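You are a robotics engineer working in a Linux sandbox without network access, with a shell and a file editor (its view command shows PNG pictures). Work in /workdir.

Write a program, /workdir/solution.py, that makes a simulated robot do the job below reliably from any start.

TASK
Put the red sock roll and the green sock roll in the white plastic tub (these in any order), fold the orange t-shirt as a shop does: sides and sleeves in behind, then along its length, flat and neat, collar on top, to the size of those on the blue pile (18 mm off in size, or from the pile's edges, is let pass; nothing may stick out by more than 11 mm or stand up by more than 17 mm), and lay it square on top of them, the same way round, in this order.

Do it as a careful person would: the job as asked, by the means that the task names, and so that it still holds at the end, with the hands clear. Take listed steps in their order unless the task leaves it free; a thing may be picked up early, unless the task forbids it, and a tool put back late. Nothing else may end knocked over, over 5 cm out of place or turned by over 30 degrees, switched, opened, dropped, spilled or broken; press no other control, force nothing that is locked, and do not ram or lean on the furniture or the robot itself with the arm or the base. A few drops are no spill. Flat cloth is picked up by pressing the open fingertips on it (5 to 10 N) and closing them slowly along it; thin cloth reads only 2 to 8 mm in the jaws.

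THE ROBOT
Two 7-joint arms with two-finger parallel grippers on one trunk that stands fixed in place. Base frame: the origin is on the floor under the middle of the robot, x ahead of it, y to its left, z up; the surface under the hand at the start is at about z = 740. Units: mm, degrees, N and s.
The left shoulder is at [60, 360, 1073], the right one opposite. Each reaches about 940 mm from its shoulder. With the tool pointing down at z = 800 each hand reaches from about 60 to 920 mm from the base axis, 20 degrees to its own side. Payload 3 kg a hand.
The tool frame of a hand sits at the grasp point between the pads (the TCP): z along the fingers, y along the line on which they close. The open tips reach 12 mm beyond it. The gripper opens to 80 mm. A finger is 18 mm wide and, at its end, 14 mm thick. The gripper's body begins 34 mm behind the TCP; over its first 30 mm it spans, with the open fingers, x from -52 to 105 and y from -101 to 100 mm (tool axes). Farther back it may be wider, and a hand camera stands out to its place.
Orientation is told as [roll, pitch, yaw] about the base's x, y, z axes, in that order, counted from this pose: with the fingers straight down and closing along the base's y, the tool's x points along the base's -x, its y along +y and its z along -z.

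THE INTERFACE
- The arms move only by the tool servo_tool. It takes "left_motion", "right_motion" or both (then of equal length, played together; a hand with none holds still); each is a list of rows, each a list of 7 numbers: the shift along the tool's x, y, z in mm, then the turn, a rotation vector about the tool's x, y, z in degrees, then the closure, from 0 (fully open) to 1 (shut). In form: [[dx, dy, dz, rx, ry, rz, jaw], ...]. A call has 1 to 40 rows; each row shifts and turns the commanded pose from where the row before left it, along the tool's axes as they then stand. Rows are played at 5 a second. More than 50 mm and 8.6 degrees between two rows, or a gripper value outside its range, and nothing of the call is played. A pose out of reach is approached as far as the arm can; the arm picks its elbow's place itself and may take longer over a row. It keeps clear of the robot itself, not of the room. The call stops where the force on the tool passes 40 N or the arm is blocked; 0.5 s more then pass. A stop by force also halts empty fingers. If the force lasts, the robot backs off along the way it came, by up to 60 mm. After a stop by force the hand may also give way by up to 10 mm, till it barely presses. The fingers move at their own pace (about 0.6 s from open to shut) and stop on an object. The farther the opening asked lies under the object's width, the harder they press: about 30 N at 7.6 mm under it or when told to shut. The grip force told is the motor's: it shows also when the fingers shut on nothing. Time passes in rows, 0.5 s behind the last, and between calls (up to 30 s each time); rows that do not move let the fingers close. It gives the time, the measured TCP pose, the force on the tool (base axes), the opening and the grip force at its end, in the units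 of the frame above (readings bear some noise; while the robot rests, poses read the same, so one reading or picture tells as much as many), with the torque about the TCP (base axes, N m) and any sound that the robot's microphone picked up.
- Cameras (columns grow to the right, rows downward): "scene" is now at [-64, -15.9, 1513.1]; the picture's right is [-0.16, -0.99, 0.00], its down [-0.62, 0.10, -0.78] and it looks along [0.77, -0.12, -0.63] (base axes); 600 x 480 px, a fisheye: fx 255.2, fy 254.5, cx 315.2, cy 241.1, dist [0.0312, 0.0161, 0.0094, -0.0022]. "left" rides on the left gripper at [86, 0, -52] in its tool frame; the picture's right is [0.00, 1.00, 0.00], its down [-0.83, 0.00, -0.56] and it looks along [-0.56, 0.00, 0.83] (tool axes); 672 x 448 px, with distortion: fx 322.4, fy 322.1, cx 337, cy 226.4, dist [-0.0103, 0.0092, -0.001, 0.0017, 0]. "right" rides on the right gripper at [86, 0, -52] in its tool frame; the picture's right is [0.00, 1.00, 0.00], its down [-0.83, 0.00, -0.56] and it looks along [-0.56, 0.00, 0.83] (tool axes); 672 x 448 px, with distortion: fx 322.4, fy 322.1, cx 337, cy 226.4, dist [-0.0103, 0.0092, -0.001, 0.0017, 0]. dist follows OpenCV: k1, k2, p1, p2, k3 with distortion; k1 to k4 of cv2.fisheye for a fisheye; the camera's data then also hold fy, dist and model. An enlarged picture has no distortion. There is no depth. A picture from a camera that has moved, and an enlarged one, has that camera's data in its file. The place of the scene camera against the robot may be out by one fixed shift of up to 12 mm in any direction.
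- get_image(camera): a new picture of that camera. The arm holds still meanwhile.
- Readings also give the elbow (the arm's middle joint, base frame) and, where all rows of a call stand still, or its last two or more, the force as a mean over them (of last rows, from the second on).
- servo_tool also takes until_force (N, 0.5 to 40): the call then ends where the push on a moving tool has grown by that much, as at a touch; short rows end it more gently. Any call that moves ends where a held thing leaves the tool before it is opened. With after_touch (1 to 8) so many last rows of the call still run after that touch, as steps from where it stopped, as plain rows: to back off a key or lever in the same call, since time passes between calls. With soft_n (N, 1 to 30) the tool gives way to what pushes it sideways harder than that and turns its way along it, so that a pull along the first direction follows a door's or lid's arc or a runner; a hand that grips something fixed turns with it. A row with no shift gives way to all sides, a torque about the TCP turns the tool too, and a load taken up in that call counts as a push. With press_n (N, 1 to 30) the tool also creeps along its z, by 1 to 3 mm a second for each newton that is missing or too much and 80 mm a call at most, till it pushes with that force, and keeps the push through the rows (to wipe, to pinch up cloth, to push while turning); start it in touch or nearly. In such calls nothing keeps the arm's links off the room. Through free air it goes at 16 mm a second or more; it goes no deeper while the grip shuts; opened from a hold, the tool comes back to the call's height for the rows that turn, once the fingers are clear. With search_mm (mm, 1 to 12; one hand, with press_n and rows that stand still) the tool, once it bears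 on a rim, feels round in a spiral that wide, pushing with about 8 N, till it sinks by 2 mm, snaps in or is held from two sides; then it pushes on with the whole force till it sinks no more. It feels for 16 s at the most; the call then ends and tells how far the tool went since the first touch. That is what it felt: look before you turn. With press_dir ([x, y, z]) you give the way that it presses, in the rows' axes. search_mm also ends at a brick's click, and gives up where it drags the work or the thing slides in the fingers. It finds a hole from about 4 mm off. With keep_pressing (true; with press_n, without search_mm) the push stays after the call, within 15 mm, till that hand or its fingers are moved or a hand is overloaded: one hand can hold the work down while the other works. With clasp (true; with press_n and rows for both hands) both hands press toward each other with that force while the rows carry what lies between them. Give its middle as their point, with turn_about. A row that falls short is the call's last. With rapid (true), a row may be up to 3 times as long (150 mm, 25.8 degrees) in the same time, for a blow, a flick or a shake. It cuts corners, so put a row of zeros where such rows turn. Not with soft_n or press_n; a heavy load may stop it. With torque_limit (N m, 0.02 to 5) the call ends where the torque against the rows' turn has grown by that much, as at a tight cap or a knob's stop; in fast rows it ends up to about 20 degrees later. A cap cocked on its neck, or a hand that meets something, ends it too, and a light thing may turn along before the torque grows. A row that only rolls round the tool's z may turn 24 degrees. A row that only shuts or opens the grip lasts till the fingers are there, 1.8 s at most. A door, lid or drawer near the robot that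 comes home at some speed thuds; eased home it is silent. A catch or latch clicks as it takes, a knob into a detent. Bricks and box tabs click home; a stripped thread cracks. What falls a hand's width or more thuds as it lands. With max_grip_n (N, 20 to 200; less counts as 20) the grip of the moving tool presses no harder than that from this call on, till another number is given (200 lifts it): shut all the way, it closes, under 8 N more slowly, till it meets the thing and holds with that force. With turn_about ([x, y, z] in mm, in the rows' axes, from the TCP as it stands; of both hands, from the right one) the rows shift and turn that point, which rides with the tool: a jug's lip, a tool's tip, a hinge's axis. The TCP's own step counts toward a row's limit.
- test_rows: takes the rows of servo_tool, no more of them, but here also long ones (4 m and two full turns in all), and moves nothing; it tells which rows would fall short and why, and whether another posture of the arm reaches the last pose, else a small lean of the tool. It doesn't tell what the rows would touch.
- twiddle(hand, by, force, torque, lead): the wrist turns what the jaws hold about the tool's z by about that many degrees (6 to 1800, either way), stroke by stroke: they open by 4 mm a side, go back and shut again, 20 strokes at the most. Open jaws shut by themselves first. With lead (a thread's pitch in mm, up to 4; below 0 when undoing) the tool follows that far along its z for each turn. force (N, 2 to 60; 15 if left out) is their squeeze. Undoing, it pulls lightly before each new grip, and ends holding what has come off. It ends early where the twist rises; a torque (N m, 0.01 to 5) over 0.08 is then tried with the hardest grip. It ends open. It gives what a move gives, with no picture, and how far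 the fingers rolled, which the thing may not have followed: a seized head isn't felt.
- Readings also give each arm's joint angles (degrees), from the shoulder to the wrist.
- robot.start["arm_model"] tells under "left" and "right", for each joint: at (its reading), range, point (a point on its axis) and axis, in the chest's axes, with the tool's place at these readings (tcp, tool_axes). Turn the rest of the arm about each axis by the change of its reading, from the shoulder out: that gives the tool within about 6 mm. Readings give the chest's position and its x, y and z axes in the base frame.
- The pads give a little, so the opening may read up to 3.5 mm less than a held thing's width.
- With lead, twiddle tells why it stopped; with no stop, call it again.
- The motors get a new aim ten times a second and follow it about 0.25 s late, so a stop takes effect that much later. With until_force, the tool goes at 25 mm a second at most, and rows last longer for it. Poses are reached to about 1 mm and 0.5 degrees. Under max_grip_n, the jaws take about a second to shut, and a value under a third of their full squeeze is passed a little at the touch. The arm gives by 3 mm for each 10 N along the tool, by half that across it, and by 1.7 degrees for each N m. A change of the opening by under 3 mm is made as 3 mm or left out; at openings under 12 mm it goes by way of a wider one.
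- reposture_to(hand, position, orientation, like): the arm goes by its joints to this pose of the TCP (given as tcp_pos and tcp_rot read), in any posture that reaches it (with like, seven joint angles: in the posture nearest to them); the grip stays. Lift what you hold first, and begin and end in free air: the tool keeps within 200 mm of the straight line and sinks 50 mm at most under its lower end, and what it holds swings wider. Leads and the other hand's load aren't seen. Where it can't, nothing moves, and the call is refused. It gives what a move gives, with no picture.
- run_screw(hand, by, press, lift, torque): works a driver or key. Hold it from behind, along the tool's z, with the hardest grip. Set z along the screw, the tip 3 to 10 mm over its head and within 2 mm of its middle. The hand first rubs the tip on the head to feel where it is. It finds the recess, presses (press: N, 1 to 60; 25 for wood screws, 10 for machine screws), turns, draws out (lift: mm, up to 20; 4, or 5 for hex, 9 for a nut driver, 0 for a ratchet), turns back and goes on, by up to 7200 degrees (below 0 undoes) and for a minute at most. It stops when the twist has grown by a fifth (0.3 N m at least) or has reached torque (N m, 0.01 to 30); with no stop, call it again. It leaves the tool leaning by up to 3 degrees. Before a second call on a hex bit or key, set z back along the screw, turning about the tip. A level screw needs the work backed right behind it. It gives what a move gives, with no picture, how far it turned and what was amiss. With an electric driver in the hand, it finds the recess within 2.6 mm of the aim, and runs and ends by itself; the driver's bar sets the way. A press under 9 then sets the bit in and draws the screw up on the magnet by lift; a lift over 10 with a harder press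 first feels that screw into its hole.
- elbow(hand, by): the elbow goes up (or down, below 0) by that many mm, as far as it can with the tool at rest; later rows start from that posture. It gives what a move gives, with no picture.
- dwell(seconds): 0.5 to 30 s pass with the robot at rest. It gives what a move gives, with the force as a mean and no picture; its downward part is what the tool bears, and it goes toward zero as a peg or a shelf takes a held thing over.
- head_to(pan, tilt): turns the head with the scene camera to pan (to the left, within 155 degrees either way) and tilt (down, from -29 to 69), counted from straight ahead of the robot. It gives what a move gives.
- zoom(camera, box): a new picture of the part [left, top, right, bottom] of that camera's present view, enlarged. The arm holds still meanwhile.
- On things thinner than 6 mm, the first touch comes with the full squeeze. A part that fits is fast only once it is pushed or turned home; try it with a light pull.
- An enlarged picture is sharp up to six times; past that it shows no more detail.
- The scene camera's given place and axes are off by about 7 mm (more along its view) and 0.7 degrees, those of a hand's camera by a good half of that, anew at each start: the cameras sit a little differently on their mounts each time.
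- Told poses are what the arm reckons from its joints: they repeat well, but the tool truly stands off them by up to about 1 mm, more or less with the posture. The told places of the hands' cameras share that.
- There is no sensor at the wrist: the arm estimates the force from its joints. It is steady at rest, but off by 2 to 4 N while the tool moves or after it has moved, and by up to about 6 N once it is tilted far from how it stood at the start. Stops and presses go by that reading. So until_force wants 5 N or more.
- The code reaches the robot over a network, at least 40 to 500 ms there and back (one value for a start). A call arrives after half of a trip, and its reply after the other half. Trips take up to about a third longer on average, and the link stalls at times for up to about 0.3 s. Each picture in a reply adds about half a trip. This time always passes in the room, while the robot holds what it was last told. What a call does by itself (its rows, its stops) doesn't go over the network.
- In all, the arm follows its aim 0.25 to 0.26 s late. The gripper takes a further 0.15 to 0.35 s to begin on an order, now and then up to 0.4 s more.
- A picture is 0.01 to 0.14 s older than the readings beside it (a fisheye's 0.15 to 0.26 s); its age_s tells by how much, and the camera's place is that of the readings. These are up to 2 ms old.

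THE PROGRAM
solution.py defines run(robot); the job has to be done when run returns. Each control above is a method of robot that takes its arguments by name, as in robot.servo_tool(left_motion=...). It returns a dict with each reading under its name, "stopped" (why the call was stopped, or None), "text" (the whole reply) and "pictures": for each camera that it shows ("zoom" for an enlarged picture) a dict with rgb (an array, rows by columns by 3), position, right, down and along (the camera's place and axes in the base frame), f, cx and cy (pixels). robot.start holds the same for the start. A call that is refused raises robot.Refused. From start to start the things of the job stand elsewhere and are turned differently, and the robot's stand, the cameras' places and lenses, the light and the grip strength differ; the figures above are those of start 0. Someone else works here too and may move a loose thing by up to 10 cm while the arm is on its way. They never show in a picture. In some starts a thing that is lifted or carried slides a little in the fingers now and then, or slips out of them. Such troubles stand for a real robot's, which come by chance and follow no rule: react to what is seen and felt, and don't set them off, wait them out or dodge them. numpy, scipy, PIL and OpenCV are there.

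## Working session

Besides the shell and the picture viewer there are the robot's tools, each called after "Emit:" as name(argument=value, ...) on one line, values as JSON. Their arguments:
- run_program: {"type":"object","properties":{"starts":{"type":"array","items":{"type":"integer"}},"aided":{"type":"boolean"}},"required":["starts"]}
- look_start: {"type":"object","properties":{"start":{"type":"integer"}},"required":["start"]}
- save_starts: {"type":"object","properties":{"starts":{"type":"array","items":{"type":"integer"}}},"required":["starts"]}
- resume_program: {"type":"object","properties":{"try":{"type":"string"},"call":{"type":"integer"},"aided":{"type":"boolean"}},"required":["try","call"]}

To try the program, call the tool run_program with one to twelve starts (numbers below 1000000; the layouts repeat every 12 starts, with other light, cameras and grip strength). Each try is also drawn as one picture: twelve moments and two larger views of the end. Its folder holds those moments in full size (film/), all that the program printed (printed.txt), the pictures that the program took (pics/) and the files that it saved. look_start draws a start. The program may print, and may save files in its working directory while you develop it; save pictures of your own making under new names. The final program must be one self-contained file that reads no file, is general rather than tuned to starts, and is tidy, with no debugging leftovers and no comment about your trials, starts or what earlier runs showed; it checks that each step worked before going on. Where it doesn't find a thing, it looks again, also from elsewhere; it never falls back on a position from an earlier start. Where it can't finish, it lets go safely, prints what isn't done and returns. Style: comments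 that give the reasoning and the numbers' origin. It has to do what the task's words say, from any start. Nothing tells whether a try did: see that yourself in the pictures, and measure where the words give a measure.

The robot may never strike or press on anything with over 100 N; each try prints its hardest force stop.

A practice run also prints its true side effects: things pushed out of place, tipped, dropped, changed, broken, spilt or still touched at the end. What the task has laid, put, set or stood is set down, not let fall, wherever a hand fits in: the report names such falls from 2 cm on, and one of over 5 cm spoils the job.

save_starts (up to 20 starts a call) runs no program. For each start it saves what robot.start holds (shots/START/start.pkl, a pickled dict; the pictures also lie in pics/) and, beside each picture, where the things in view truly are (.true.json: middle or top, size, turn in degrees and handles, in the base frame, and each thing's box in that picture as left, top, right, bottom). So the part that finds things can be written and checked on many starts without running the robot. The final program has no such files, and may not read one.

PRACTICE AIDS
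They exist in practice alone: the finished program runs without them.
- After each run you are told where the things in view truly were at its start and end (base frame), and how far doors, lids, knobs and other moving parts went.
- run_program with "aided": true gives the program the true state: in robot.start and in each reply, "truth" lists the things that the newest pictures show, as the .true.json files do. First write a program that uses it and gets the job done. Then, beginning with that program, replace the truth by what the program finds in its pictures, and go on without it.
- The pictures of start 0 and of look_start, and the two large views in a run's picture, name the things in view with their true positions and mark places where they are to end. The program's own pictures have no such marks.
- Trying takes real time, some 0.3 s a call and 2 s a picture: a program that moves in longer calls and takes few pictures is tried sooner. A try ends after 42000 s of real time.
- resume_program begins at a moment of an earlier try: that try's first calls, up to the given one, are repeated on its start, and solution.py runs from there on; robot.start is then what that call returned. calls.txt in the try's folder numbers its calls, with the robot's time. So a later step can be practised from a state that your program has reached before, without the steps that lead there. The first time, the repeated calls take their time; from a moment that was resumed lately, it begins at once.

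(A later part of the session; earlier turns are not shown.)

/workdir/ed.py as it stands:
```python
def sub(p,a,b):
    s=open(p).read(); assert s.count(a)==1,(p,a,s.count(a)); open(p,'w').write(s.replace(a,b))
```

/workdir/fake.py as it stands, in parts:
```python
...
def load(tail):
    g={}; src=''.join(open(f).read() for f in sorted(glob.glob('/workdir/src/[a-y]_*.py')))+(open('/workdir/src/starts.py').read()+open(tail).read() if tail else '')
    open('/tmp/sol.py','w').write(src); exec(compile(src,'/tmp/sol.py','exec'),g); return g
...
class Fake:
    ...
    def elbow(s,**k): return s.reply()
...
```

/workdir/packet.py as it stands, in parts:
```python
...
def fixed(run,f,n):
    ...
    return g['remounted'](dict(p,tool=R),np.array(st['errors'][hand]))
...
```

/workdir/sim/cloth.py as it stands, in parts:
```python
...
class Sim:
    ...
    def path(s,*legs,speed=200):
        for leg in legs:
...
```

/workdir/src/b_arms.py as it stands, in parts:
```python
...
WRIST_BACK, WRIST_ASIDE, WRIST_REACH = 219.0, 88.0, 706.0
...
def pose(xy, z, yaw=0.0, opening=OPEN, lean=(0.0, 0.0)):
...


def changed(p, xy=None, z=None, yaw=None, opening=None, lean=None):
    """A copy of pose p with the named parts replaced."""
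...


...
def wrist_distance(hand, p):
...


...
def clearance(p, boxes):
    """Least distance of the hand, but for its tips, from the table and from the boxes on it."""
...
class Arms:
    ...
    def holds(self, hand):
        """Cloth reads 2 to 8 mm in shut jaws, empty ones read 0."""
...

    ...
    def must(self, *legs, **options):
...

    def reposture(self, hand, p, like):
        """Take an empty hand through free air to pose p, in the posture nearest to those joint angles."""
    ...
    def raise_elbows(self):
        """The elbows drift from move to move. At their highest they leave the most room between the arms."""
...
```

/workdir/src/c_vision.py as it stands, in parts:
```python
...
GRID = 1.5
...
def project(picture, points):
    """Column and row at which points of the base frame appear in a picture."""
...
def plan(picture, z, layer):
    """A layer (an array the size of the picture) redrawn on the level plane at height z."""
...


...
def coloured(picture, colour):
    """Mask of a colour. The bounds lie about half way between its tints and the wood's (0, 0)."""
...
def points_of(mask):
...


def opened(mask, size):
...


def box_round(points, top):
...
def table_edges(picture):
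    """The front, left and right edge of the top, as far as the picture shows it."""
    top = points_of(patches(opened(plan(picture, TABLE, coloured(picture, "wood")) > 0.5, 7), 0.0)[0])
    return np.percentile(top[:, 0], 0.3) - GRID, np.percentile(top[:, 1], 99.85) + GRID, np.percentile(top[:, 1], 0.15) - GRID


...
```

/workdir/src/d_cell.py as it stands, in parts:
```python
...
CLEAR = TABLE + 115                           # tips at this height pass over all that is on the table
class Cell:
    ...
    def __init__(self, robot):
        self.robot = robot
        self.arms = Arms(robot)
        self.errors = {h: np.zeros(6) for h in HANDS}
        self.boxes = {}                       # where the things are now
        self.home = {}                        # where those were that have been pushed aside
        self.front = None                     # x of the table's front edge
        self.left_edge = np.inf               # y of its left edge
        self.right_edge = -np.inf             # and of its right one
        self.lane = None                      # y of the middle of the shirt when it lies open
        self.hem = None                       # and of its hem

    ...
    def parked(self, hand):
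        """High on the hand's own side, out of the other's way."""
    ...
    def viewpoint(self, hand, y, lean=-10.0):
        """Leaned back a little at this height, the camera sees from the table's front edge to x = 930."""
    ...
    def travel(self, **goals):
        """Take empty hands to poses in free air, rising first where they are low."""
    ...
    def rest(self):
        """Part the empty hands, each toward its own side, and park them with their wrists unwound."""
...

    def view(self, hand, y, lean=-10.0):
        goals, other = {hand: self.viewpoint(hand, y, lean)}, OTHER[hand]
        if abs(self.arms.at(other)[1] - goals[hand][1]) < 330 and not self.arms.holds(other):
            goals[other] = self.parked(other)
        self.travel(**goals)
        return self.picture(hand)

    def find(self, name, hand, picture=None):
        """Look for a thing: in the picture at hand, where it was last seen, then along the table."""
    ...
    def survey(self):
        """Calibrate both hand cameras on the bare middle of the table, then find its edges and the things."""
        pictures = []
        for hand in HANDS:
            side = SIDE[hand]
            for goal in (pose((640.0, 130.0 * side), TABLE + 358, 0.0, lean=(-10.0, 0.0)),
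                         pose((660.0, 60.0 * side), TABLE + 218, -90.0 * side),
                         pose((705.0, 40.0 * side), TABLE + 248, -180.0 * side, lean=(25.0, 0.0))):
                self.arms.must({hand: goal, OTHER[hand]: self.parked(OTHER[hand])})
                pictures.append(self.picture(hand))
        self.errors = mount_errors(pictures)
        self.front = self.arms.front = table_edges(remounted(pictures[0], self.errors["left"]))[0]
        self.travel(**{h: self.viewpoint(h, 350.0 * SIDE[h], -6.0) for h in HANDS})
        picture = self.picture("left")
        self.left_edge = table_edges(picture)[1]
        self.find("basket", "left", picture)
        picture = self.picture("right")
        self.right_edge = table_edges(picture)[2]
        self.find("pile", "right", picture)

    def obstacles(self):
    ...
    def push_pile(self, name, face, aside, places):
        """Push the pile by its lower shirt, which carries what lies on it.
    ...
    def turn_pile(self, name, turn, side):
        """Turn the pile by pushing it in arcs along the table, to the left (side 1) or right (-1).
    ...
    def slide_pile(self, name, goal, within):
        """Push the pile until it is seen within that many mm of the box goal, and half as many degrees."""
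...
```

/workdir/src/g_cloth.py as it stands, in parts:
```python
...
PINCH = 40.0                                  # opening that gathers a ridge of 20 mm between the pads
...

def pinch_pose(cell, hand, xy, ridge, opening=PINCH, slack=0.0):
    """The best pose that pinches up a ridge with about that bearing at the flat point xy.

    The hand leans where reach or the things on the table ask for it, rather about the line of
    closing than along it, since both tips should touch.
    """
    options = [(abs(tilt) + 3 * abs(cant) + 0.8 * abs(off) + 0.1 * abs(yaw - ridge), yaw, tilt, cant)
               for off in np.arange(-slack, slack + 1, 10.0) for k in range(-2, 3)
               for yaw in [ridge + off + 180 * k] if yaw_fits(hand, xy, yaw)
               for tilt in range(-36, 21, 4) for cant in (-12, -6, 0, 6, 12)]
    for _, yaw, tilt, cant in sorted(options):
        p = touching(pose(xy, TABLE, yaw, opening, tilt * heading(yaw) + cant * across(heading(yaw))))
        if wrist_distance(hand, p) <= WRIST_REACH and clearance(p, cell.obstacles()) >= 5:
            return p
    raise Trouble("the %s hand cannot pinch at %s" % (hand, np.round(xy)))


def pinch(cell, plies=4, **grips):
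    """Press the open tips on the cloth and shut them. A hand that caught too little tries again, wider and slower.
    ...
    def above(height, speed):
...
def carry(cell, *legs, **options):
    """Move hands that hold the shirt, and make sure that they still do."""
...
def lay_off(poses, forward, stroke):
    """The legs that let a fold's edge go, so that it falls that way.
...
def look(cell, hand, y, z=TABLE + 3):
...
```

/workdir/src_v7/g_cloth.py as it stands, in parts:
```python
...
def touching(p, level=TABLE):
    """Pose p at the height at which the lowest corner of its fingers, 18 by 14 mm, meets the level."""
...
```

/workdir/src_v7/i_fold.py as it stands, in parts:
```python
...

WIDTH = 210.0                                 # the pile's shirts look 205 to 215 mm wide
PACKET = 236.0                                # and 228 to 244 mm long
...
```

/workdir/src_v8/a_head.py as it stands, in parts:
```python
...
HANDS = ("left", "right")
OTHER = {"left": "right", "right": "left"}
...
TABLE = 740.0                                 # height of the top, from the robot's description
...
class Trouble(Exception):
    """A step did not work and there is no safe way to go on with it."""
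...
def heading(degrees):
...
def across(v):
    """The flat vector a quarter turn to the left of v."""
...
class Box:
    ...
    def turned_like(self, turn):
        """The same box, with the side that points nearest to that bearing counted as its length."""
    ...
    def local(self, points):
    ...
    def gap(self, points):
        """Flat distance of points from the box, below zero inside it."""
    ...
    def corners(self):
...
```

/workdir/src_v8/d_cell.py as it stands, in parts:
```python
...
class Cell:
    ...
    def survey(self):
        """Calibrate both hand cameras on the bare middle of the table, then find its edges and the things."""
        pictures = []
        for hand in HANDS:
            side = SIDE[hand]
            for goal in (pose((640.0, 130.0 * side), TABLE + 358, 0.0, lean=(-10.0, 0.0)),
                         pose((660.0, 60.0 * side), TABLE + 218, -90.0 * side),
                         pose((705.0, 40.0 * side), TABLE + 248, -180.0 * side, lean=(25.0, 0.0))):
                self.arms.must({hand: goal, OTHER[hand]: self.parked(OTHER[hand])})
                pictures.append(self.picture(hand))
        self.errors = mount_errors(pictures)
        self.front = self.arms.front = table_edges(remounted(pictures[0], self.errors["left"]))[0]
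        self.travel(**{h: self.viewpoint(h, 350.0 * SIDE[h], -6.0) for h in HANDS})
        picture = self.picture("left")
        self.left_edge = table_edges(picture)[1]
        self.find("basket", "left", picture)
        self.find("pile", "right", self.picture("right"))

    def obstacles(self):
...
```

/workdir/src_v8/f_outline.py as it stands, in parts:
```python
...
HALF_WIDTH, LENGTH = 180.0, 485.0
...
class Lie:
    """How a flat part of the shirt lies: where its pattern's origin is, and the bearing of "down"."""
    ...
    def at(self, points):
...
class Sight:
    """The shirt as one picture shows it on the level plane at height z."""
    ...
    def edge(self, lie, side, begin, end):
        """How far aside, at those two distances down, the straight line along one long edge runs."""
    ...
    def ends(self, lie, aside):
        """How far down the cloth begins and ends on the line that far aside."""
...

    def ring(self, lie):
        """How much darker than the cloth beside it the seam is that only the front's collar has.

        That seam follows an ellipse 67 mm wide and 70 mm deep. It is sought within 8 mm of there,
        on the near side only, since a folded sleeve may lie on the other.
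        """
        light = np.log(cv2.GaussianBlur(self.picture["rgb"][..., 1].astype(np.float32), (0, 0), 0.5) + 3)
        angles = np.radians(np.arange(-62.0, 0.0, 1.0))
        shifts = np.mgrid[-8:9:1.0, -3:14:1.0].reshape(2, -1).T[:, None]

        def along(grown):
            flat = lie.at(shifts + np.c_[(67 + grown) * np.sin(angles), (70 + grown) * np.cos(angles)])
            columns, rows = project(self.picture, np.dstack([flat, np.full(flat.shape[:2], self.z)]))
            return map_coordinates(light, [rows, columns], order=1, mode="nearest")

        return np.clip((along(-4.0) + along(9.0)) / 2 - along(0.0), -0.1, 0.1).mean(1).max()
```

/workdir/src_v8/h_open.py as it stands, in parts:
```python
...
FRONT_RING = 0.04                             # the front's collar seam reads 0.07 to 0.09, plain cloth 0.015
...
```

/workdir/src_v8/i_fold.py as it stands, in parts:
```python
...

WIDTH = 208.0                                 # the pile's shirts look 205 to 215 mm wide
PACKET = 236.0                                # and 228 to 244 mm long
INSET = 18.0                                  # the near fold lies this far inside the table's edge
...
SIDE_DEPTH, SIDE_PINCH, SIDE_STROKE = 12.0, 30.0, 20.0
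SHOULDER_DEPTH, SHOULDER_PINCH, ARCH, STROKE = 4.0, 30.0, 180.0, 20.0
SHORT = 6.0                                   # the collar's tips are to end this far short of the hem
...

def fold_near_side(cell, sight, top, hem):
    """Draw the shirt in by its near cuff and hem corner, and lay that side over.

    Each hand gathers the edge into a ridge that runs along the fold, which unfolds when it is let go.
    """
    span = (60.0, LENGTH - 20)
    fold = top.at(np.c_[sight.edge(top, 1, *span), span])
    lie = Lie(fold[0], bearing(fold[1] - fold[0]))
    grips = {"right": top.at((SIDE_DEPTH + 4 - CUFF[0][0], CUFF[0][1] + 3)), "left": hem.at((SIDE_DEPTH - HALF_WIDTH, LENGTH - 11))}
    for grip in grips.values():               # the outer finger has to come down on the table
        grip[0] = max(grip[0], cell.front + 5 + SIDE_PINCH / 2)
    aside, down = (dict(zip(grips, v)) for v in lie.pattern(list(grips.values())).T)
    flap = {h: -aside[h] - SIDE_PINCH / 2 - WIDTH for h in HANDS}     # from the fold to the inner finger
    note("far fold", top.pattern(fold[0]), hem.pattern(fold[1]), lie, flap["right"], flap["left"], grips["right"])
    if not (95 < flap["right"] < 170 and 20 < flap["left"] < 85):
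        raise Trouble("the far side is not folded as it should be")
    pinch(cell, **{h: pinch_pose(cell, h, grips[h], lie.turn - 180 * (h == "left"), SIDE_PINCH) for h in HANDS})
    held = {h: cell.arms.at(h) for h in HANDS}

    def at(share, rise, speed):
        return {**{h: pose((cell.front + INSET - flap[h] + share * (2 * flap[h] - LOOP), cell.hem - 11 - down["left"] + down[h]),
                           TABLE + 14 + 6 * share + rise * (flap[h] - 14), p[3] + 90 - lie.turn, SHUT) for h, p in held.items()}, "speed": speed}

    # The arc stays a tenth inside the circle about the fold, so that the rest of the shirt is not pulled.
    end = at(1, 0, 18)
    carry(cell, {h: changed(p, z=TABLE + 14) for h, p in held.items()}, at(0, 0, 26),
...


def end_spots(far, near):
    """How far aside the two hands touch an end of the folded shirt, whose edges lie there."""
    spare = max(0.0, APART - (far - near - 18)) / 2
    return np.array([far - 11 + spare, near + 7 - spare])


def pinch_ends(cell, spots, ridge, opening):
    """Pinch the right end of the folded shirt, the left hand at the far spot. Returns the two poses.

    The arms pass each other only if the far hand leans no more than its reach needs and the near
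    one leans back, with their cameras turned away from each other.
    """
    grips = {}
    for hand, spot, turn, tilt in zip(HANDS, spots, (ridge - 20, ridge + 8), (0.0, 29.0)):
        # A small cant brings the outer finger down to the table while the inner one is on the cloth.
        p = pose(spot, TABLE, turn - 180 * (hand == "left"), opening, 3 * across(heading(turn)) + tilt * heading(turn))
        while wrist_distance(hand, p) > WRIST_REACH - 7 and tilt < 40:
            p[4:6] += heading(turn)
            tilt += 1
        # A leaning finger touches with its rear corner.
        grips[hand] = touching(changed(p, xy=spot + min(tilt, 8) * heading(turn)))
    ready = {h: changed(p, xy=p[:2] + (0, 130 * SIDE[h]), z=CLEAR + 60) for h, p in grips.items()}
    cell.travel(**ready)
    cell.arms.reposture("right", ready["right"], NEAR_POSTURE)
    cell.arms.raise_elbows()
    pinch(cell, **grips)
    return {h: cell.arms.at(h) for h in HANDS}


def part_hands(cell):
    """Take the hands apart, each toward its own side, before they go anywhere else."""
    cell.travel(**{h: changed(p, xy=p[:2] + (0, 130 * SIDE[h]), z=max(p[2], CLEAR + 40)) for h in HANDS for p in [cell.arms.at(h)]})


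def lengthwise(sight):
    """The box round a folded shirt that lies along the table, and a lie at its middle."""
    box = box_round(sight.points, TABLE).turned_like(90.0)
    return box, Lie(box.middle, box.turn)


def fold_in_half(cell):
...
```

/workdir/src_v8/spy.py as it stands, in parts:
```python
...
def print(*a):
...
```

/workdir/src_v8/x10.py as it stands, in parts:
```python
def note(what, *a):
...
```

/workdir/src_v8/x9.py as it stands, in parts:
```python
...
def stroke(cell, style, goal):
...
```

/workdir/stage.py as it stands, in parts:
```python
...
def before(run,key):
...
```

```bash
cd /workdir && cp -r src src_v9 && cat > /tmp/e1.py <<'E'
import sys; sys.path.insert(0,'/workdir')
from ed import sub
P='/workdir/src/'
# the right edge is not needed
sub(P+'c_vision.py','''    """The front, left and right edge of the top, as far as the picture shows it."""''','''    """The front and the left edge of the top, as far as the picture shows it."""''')
sub(P+'c_vision.py',''', np.percentile(top[:, 1], 99.85) + GRID, np.percentile(top[:, 1], 0.15) - GRID''',''', np.percentile(top[:, 1], 99.85) + GRID''')
sub(P+'d_cell.py','''        self.right_edge = -np.inf             # and of its right one\n''','')
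sub(P+'d_cell.py','''        picture = self.picture("right")
        self.right_edge = table_edges(picture)[2]
        self.find("pile", "right", picture)
''','''        self.find("pile", "right", self.picture("right"))
''')
sub(P+'d_cell.py','''    def view(self, hand, y, lean=-10.0):
        goals, other = {hand: self.viewpoint(hand, y, lean)}, OTHER[hand]
        if abs(self.arms.at(other)[1] - goals[hand][1]) < 330 and not self.arms.holds(other):
            goals[other] = self.parked(other)
        self.travel(**goals)
        return self.picture(hand)
''','''    def view_from(self, hand, p):
        goals, other = {hand: p}, OTHER[hand]
        if abs(self.arms.at(other)[1] - p[1]) < 330 and not self.arms.holds(other):
            goals[other] = self.parked(other)
        self.travel(**goals)
        return self.picture(hand)

    def view(self, hand, y, lean=-10.0):
        return self.view_from(hand, self.viewpoint(hand, y, lean))

    def view_down(self, hand, xy, level):
        """A picture from 320 mm straight above a point. The lean keeps the fingers out of a folded shirt's way."""
        return self.view_from(hand, pose(xy + np.array([45.0, 0.0]), level + 230, lean=(-20.0, 0.0)))
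''')
sub(P+'g_cloth.py','def pinch_pose(cell, hand, xy, ridge, opening=PINCH, slack=0.0):','def pinch_pose(cell, hand, xy, ridge, opening=PINCH, slack=0.0, level=TABLE):')
sub(P+'g_cloth.py','''        p = touching(pose(xy, TABLE, yaw, opening, tilt * heading(yaw) + cant * across(heading(yaw))))
        if wrist_distance(hand, p) <= WRIST_REACH and clearance(p, cell.obstacles()) >= 5:''','''        p = touching(pose(xy, level, yaw, opening, tilt * heading(yaw) + cant * across(heading(yaw))), level)
        if wrist_distance(hand, p) <= WRIST_REACH and clearance(p, cell.obstacles()) >= 5:''')
E
python3 /tmp/e1.py
cat >> src/c_vision.py <<'E'


def relief(pictures, box, level):
    """Heights above the level within a box, a millimetre to a pixel, from pictures taken some way apart.

    Each is redrawn on one plane after another. Where a plane meets the cloth, its grain agrees in all of them.
    """
    along, aside = np.mgrid[-box.length / 2:box.length / 2, -box.width / 2:box.width / 2]
    flat = box.middle + along[..., None] * heading(box.turn) + aside[..., None] * across(heading(box.turn))
    lights = [np.log(p["rgb"].astype(np.float32).mean(2) + 3) for p in pictures]
    heights, scores = np.arange(-8.0, 72.0), []
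    for height in heights:
        grains = []
        for picture, light in zip(pictures, lights):
            u, v = project(picture, np.dstack([flat, np.full(along.shape, level + height)]))
            drawn = cv2.remap(light, u.astype(np.float32), v.astype(np.float32), cv2.INTER_CUBIC)
            grain = cv2.GaussianBlur(drawn, (0, 0), 1.0) - cv2.GaussianBlur(drawn, (0, 0), 3.5)
            grains.append(grain / np.sqrt(cv2.GaussianBlur(grain * grain, (0, 0), 4.0) + 1e-6))
        scores.append(cv2.GaussianBlur(sum(grains[k] * grains[k - 1] for k in range(len(grains))), (0, 0), 6.0))
    return heights[np.argmax(scores, axis=0)], flat
E
python3 - <<'E'
import sys; sys.path.insert(0,'/workdir')
from ed import sub
sub('/workdir/src/f_outline.py','''    def ring(self, lie):''','''    def sides(self, box):
        """How far the cloth reaches from the box's middle along each of its four sides, in bands of 10 mm.

        The corners, which are round, are left out.
        """
        along, aside = box.local(self.points)
        profiles = []
        for out, by, size in ((along, aside, box.width), (aside, along, box.length), (-along, aside, box.width), (-aside, along, box.length)):
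            bands = np.linspace(25 - size / 2, size / 2 - 25, 18)
            profiles.append([out[np.abs(by - band) < 6].max(initial=0.0) + GRID / 2 for band in bands])
        return np.array(profiles)

    def ring(self, lie):''')
E
cat > t_neat.py <<'E'
from stage import *
from packet import fixed, line
np.set_printoptions(precision=0,suppress=True,linewidth=220)
for s in (1,2,3,4,5,9,10,11):
    run='runs/020_start%d'%s
    for key,z in (('strip',746),('packet',754)):
      for n,c,t,f in before(run,key)[:1]:
        S=g['Sight'](fixed(run,f,n),z,534); box,lie=g['lengthwise'](S); P=S.sides(box); m=np.median(P,1)
        print(s,key,'%.0fx%.0f'%(box.length,box.width),'med %.0fx%.0f'%(m[0]+m[2],m[1]+m[3]),'stick',np.array([box.length,box.width]*2)/2-m,P.max(1)-m,'hollow',m-P.min(1),end=' ')
        if key=='packet':
            print('ring',['%.3f'%max(S.ring(g['Lie'](lie.at((a,box.length/2+d)),box.turn+180)) for a in (-12,0,12)) for d in (-20,-10,0,10)])
        else: print()
E
python3 t_neat.py
```

```text
1 strip 491x228 med 472x221 stick [ 8.  5. 11.  2.] [ 8.  5. 11.  1.] hollow [ 2. 13. 13.  2.] 
1 packet 239x229 med 231x225 stick [7. 3. 2. 1.] [7. 3. 2. 1.] hollow [11.  3.  3.  4.] ring ['0.045', '0.098', '0.098', '0.050']
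2 strip 491x228 med 474x216 stick [ 6.  8. 11.  4.] [ 6.  8. 11.  4.] hollow [ 4. 10. 13.  4.] 
2 packet 240x230 med 228x221 stick [9. 6. 3. 3.] [9. 6. 3. 3.] hollow [5. 9. 3. 6.] ring ['0.025', '0.099', '0.099', '0.056']
3 strip 491x225 med 474x219 stick [ 5.  2. 12.  4.] [ 5.  2. 12.  4.] hollow [ 3.  6. 10.  1.] 
3 packet 238x228 med 228x225 stick [8. 2. 3. 2.] [8. 2. 3. 2.] hollow [ 0.  2.  6. 10.] ring ['0.066', '0.091', '0.091', '0.055']
4 strip 492x213 med 473x207 stick [ 8.  4. 11.  2.] [ 7.  2. 11.  2.] hollow [2. 3. 5. 4.] 
4 packet 231x228 med 227x206 stick [ 2. 10.  2. 12.] [ 2. 10.  2. 12.] hollow [ 3.  6.  6. 10.] ring ['0.020', '0.060', '0.090', '0.090']
5 strip 496x234 med 472x221 stick [13.  7. 11.  5.] [13.  6. 11.  5.] hollow [ 2. 12. 13.  3.] 
5 packet 252x230 med 236x224 stick [14.  4.  2.  2.] [14.  4.  2.  2.] hollow [14.  6. 10.  9.] ring ['0.051', '0.087', '0.087', '0.032']
9 strip 490x225 med 475x218 stick [ 3.  4. 11.  3.] [ 3.  4. 11.  3.] hollow [ 3.  5. 11.  4.] 
9 packet 235x227 med 233x222 stick [1. 2. 1. 3.] [1. 2. 1. 3.] hollow [1. 7. 8. 1.] ring ['0.032', '0.098', '0.098', '0.048']
10 strip 489x226 med 469x213 stick [ 7.  6. 13.  6.] [ 7.  6. 13.  6.] hollow [3. 5. 7. 1.] 
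10 packet 238x222 med 224x216 stick [12.  4.  2.  2.] [12.  3.  2.  2.] hollow [ 4. 11.  7.  3.] ring ['0.041', '0.093', '0.093', '0.034']
11 strip 495x224 med 474x218 stick [10.  4. 11.  2.] [ 9.  3. 11.  2.] hollow [ 2.  9. 11.  3.] 
11 packet 248x224 med 233x217 stick [13.  4.  2.  2.] [13.  3.  2.  2.] hollow [5. 9. 2. 2.] ring ['0.029', '0.080', '0.080', '0.061']
```

```bash
cd /workdir && cat > /tmp/e2.py <<'E'
import sys; sys.path.insert(0,'/workdir')
from ed import sub
P='/workdir/src/'
s=open(P+'i_fold.py').read()
head=s[:s.index('def end_spots')]
head=head.replace('WIDTH = 208.0 ','WIDTH = 210.0 ')
a=head.index('PACKET = 236.0'); b=head.index('INSET')
head=head[:a]+'''PACKET = 238.0                                # and 228 to 244 mm long
SIZE_PLAY, STICK_OUT = 15.0, 11.0             # of the task's 18 mm, 3 are left for errors of measuring
'''+head[b:]
a=head.index('SHOULDER_DEPTH, SHOULDER_PINCH'); b=head.index('def fold_near_side')
head=head[:a]+'''SHOULDER_DEPTH, SHOULDER_PINCH, ARCH, STROKE = 4.0, 30.0, 180.0, 30.0
NOSE_PINCH, NOSE_LIFT = 28.0, 130.0
APART = 186.0                                 # least distance at which the arms pass each other
POSTURES = {"left": [10, 40, 10, 88, -20, 40, -160], "right": [0, 10, 0, 145, -25, -5, 25]}    # elbows up and out


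'''+head[b:]
head=head.replace('pinch(cell, **{h: pinch_pose(cell, h, grips[h]','pinch(cell, plies=2, **{h: pinch_pose(cell, h, grips[h]')
open(P+'i_fold.py','w').write(head+'''def end_spots(far, near):
    """How far aside the two hands touch an end of the folded shirt, whose edges lie there."""
    spare = max(0.0, APART - (far - near - 20)) / 2
    return np.array([far - 11 + spare, near + 9 - spare])


def pinch_ends(cell, spots, ridge, opening):
    """Pinch the right end of the folded shirt, the left hand at the far spot. Returns the two poses.

    The arms pass each other only if the far hand leans no more than its reach needs and the near
    one leans back, with their cameras turned away from each other. A hand that leans so far
    pinches badly, so the near one pinches first and leans afterwards.
    """
    def grip(hand, spot, turn, tilt):
        # A small cant brings the outer finger down to the table while the inner one is on the cloth.
        # A leaning finger touches with its rear corner.
        return touching(pose(spot + min(tilt, 8) * heading(turn), TABLE, turn - 180 * (hand == "left"), opening,
                             3 * across(heading(turn)) + tilt * heading(turn)))

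    arms = cell.arms
    fars = [grip("left", spots[0], ridge + FAR_RIDGE, tilt) for tilt in range(41)]
    far = next((p for p in fars if wrist_distance("left", p) <= WRIST_REACH - 7), fars[-1])
    near, leaning = (grip("right", spots[1], ridge + NEAR_RIDGE, tilt) for tilt in (0.0, NEAR_TILT))
    ready = {"left": changed(far, xy=far[:2] + (0, 190), z=CLEAR + 60), "right": changed(leaning, xy=near[:2] - (0, 130), z=CLEAR + 60)}
    for hand in HANDS:
        arms.reposture(hand, ready[hand], POSTURES[hand])
    arms.must(ready)
    arms.raise_elbows()
    pinch(cell, plies=2, right=near)
    lifted = changed(arms.at("right"), z=TABLE + 14)
    carry(cell, {"right": lifted}, {"right": changed(lifted, z=TABLE + 18, lean=leaning[4:6])})
    cell.arms.now = cell.robot.elbow(hand="right", by=200)
    pinch(cell, plies=2, left=far)
    return {h: arms.at(h) for h in HANDS}


def lengthwise(sight):
    """The box round a folded shirt that lies along the table, and a lie at its middle."""
    box = box_round(sight.points, TABLE).turned_like(90.0)
    return box, Lie(box.middle, box.turn)


def fold_in_half(cell, leeway):
    """Take the shoulders and lay them on the hem."""
    from_above_hem = look(cell, "left", cell.hem - 30, TABLE + 6)
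    sight = look(cell, "left", cell.hem - 290, TABLE + 6)
    box, lie = lengthwise(sight)
    near, far = (sight.edge(lie, side, -200.0, 220.0) for side in (-1, 1))
    collar, hem = -box.length / 2, np.median([from_above_hem.ends(lie, aside)[1] for aside in range(-80, 81, 20)])
    note("strip", box, near, far, far - near, hem - collar, [from_above_hem.ends(lie, aside)[1] - hem for aside in range(-80, 81, 20)])
    if np.abs(far - near - WIDTH).max() > 20 + leeway or box.width > WIDTH + 35 + leeway or abs(hem - collar - LENGTH) > 20 + leeway:
        raise Trouble("the sides are not folded as they should be")
    middle = (far + near) / 2
    edges = np.array([(aside, sight.ends(lie, np.clip(aside, near[0] + 9, far[0] - 9))[0]) for aside in end_spots(far[0], near[0])])
    note("shoulders", edges - (0, collar))
    spots = lie.at(edges + (0, SHOULDER_DEPTH))
    held = pinch_ends(cell, spots, lie.turn - 90, SHOULDER_PINCH)
    # The cloth in the pinch unfolds forward when it is let go, and the opening hand draws it on by
    # about 0.4 of its stroke. Stopping that much short, the collar's tips end just inside the hem.
    short = SHOULDER_DEPTH + SHOULDER_PINCH / 2 + 14 + 0.42 * STROKE
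    ways = {h: lie.at((middle[1] - middle[0], hem + collar - 2 * edge - short)) - lie.origin for h, edge in zip(HANDS, edges[:, 1])}

    def at(angle, speed):
        share = (1 - np.cos(np.radians(angle))) / 2
        return {**{h: changed(p, xy=p[:2] + share * ways[h], z=TABLE + 22 + np.sin(np.radians(angle)) * (ARCH - 22), lean=p[4:6] * (h == "right"))
                   for h, p in held.items()}, "speed": speed}

    # On a low arch the stiff strip would push its own hem along.
    end = at(180, 22)
    carry(cell, *(at(angle, 38) for angle in (25, 55, 90, 125, 155)), end, *lay_off(end, heading(lie.turn), STROKE))
    cell.rest()


def check_packet(sight, box, leeway):
    """The folded shirt has the pile's size, nothing sticks out of it, and its collar is on top at the box's far end."""
    sides = sight.sides(box)
    usual = np.median(sides, axis=1)
    lengths, widths = np.array([box.length, usual[0] + usual[2]]), np.array([box.width, usual[1] + usual[3]])
    out = (np.array([box.length, box.width] * 2) / 2 - usual).max()
    end = Lie(box.middle, box.turn)
    ring = max(sight.ring(Lie(end.at((aside, box.length / 2 - 5)), box.turn + 180)) for aside in (-12, 0, 12))
    note("neat", box, lengths, widths, out, (usual - sides.min(1)).max(), ring)
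    if np.abs(lengths - PACKET).max() > SIZE_PLAY + leeway or np.abs(widths - WIDTH - 6).max() > SIZE_PLAY + 2 + leeway:
        raise Trouble("the shirt is not folded to the pile's size")
    if out > STICK_OUT + leeway or (usual - sides.min(1)).max() > 22 + leeway:
        raise Trouble("the folded shirt's edges are not straight")
    if ring < FRONT_RING and not leeway:
        raise Trouble("the collar does not lie flat on top")


def see_packet(cell):
    sight = Sight(cell.view_down("left", np.array([cell.front + INSET + WIDTH / 2, cell.hem - PACKET / 2]), TABLE + 40), TABLE + 14, cell.front - 20)
    return sight, *lengthwise(sight)


# ---------------------------------------------------------------- stacking

def bring_pile(cell, packet):
    """Turn the pile the same way round as the packet, and push it up to the packet's fold."""
    cell.travel(left=cell.parked("left"))
    pile = cell.find("pile", "right")

    def behind(gap):
        middle = packet.middle - (packet.length / 2 + gap + pile.length / 2) * heading(packet.turn)
        # Any farther out, the arms would meet at the pile's far end.
        return pile.moved((min(middle[0], cell.front + 125), middle[1]), packet.turn)

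    cell.turn_pile("pile", packet.turn, 1)
    cell.slide_pile("pile", behind(135.0), 16.0)
    # The last gap leaves just room for the hands to pinch the fold.
    cell.push_pile("pile", 0, 0.0, [behind(72.0)])
    note("pile", cell.boxes["pile"], behind(72.0))


def draw_onto_pile(cell):
    """Take the packet by the ends of its fold and draw it up onto the pile."""
    sight, box, lie = see_packet(cell)
    near, far = (sight.edge(lie, side, -90.0, 90.0) for side in (-1, 1))
    note("packet", box, near, far, far - near, [sight.ends(lie, a) for a in (-80, -55, 0, 55, 80)])
    pile = cell.boxes["pile"]
    asides = end_spots(far[0] - 6, near[0] + 6)
    # The outer finger comes down just clear of the fold.
    nose = np.mean([sight.ends(lie, np.clip(aside, near[0] + 22, far[0] - 22))[0] for aside in asides])
    spots = lie.at(np.c_[asides, [nose + NOSE_PINCH / 2 - 5] * 2])
    held = pinch_ends(cell, spots, lie.turn - 90, NOSE_PINCH)
    goal = Lie(pile.middle, pile.turn).at(np.c_[asides - (far + near).mean() / 2, [NOSE_PINCH / 2 - 3 - box.length / 2] * 2])
    ways = dict(zip(HANDS, goal - spots))
    length = np.linalg.norm(np.mean(goal - spots, axis=0))

    def at(left, height, speed):
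        # The way across is made up in the first 110 mm, so that the rest trails in line with the pile.
        moved = {h: way + left * heading(pile.turn) for h, way in ways.items()}
        if left > length - 110:
            moved = {h: (way + (length - 110) * heading(pile.turn)) * (length - left) / 110 for h, way in ways.items()}
        # Toward the end the near hand cants to the right, to keep its wrist off the far arm.
        cant = 10 * (1 - left / length) * heading(pile.turn)
        return {**{h: changed(p, xy=p[:2] + moved[h], z=height, lean=(p[4:6] + cant) * (h == "right")) for h, p in held.items()}, "speed": speed}

    # The pile slides at a light pull, so the hands bear most of the packet until its tail is in place.
    # A cloth lifted by h at one end is about h * h / 220 mm shorter from above. That much is laid down without sliding.
    shorter = NOSE_LIFT ** 2 / 220
    end = at(0, pile.top + 12, 20)
    carry(cell, at(length - 5, TABLE + 40, 20), at(length - 20, TABLE + NOSE_LIFT, 30), at(length - 110, TABLE + NOSE_LIFT + 15, 30),
          at(shorter + 8, pile.top + NOSE_LIFT, 26), end, *lay_off(end, -heading(pile.turn), 0.0))
    cell.rest()


def see_stack(cell, name):
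    """A sight of the shirt on the pile, its box, and the pile's box.

    The shirt hides most of the pile, which is taken to have moved just as far as its bare parts ask.
    """
    pile = cell.boxes[name]
    picture = cell.view_down("right", pile.middle, pile.top + 40)
    blue = coloured(picture, "blue")
    cloth = np.maximum(blue, cv2.dilate(coloured(picture, "orange"), np.ones((5, 5))))
    bare = points_of(opened((plan(picture, pile.top - 5, blue) > 0.5) & (plan(picture, TABLE + 10, cloth) > 0.5), 3))
    bare = bare[pile.gap(bare) < 130]
    if len(bare) > 20:
        rim = cv2.convexHull(bare.astype(np.float32))[:, 0]
        by = least_squares(lambda k: np.r_[np.maximum(pile.moved(pile.middle + k[:2], pile.turn + k[2]).gap(rim), 0), k * (0.15, 0.15, 0.4)], np.zeros(3)).x
        pile = cell.boxes[name] = pile.moved(pile.middle + by[:2], pile.turn + by[2])
    sight = Sight(picture, pile.top + 14, 0.0)
    box = box_round(sight.points, pile.top).turned_like(pile.turn)
    note("stacked", box, pile, len(bare))
    return sight, box, pile


def off_square(box, pile):
    """How far the worst corner of the folded shirt lies from its place, along or across the pile."""
    return np.abs(np.subtract(pile.local(box.corners()), pile.local(box.moved(pile.middle, pile.turn).corners()))).max()


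def draw_square(cell):
    """Where the packet has stopped short on the pile, draw it on by the middle of its fold."""
    for _ in range(2):
        sight, box, pile = see_stack(cell, "pile")
        way = pile.middle - box.middle
        if off_square(box, pile) < SIZE_PLAY - 4 or not 6 < -way @ heading(pile.turn) < 110:
            return
        lie = Lie(box.middle, box.turn)
        spot = lie.at((0.0, sight.ends(lie, 0.0)[0] + NOSE_PINCH / 2 - 5))
        pinch(cell, plies=2, right=pinch_pose(cell, "right", spot, lie.turn - 90, NOSE_PINCH, level=pile.top))
        held = cell.arms.at("right")
        end = {"right": changed(held, xy=held[:2] + way, z=pile.top + 12), "speed": 16}
        carry(cell, {"right": changed(held, xy=held[:2] + 0.1 * way, z=pile.top + 40), "speed": 16},
              {"right": changed(held, xy=held[:2] + 0.8 * way, z=pile.top + 60), "speed": 16}, end, *lay_off(end, -heading(pile.turn), 0.0))


def check_stack(cell, name, leeway):
    sight, box, pile = see_stack(cell, name)
    note("square", off_square(box, pile))
    if off_square(box, pile) > SIZE_PLAY + leeway:
        raise Trouble("the shirt does not lie square on the pile")
    check_packet(sight, box, leeway)


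def return_pile(cell, name, goal):
    """Turn the pile back and push it to the goal."""
    cell.travel(left=cell.parked("left"))
    pile = cell.boxes[name] = cell.boxes["pile"]
    try:
        if abs(goal.turn - pile.turn) > 30:
            # Turning to the right brings it up to 80 mm nearer to the table's edge, so it is first pushed outward.
            cell.slide_pile(name, pile.moved((cell.front + 162, pile.middle[1]), pile.turn), 20.0)
        cell.turn_pile(name, goal.turn, -1)
        cell.slide_pile(name, goal, 25.0)
    finally:
        seen = cell.boxes[name]
        cell.boxes["pile"] = pile.moved(seen.middle, seen.turn)
''')
sub(P+'i_fold.py','APART = 186.0 ','FAR_RIDGE, NEAR_RIDGE, NEAR_TILT = -20.0, 8.0, 29.0\nAPART = 186.0 ')
E
python3 /tmp/e2.py; sed -n 1,25p src/i_fold.py
```

```text
# ---------------------------------------------------------------- folding
# The shirt lies face down along the table, collar to the right, with its far side folded in.
# The near side is folded in too, then the collar's half is laid over the hem's. The hands cannot
# turn that packet without spoiling it, so the pile is turned to meet it, and back afterwards.

WIDTH = 210.0                                 # the pile's shirts look 205 to 215 mm wide
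PACKET = 238.0                                # and 228 to 244 mm long
SIZE_PLAY, STICK_OUT = 15.0, 11.0             # of the task's 18 mm, 3 are left for errors of measuring
INSET = 18.0                                  # the near fold lies this far inside the table's edge
LOOP = 9.0                                    # cloth that goes into the round of a fold
SIDE_DEPTH, SIDE_PINCH, SIDE_STROKE = 12.0, 30.0, 20.0
SHOULDER_DEPTH, SHOULDER_PINCH, ARCH, STROKE = 4.0, 30.0, 180.0, 30.0
NOSE_PINCH, NOSE_LIFT = 28.0, 130.0
FAR_RIDGE, NEAR_RIDGE, NEAR_TILT = -20.0, 8.0, 29.0
APART = 186.0                                 # least distance at which the arms pass each other
POSTURES = {"left": [10, 40, 10, 88, -20, 40, -160], "right": [0, 10, 0, 145, -25, -5, 25]}    # elbows up and out


def fold_near_side(cell, sight, top, hem):
    """Draw the shirt in by its near cuff and hem corner, and lay that side over.

    Each hand gathers the edge into a ridge that runs along the fold, which unfolds when it is let go.
    """
```

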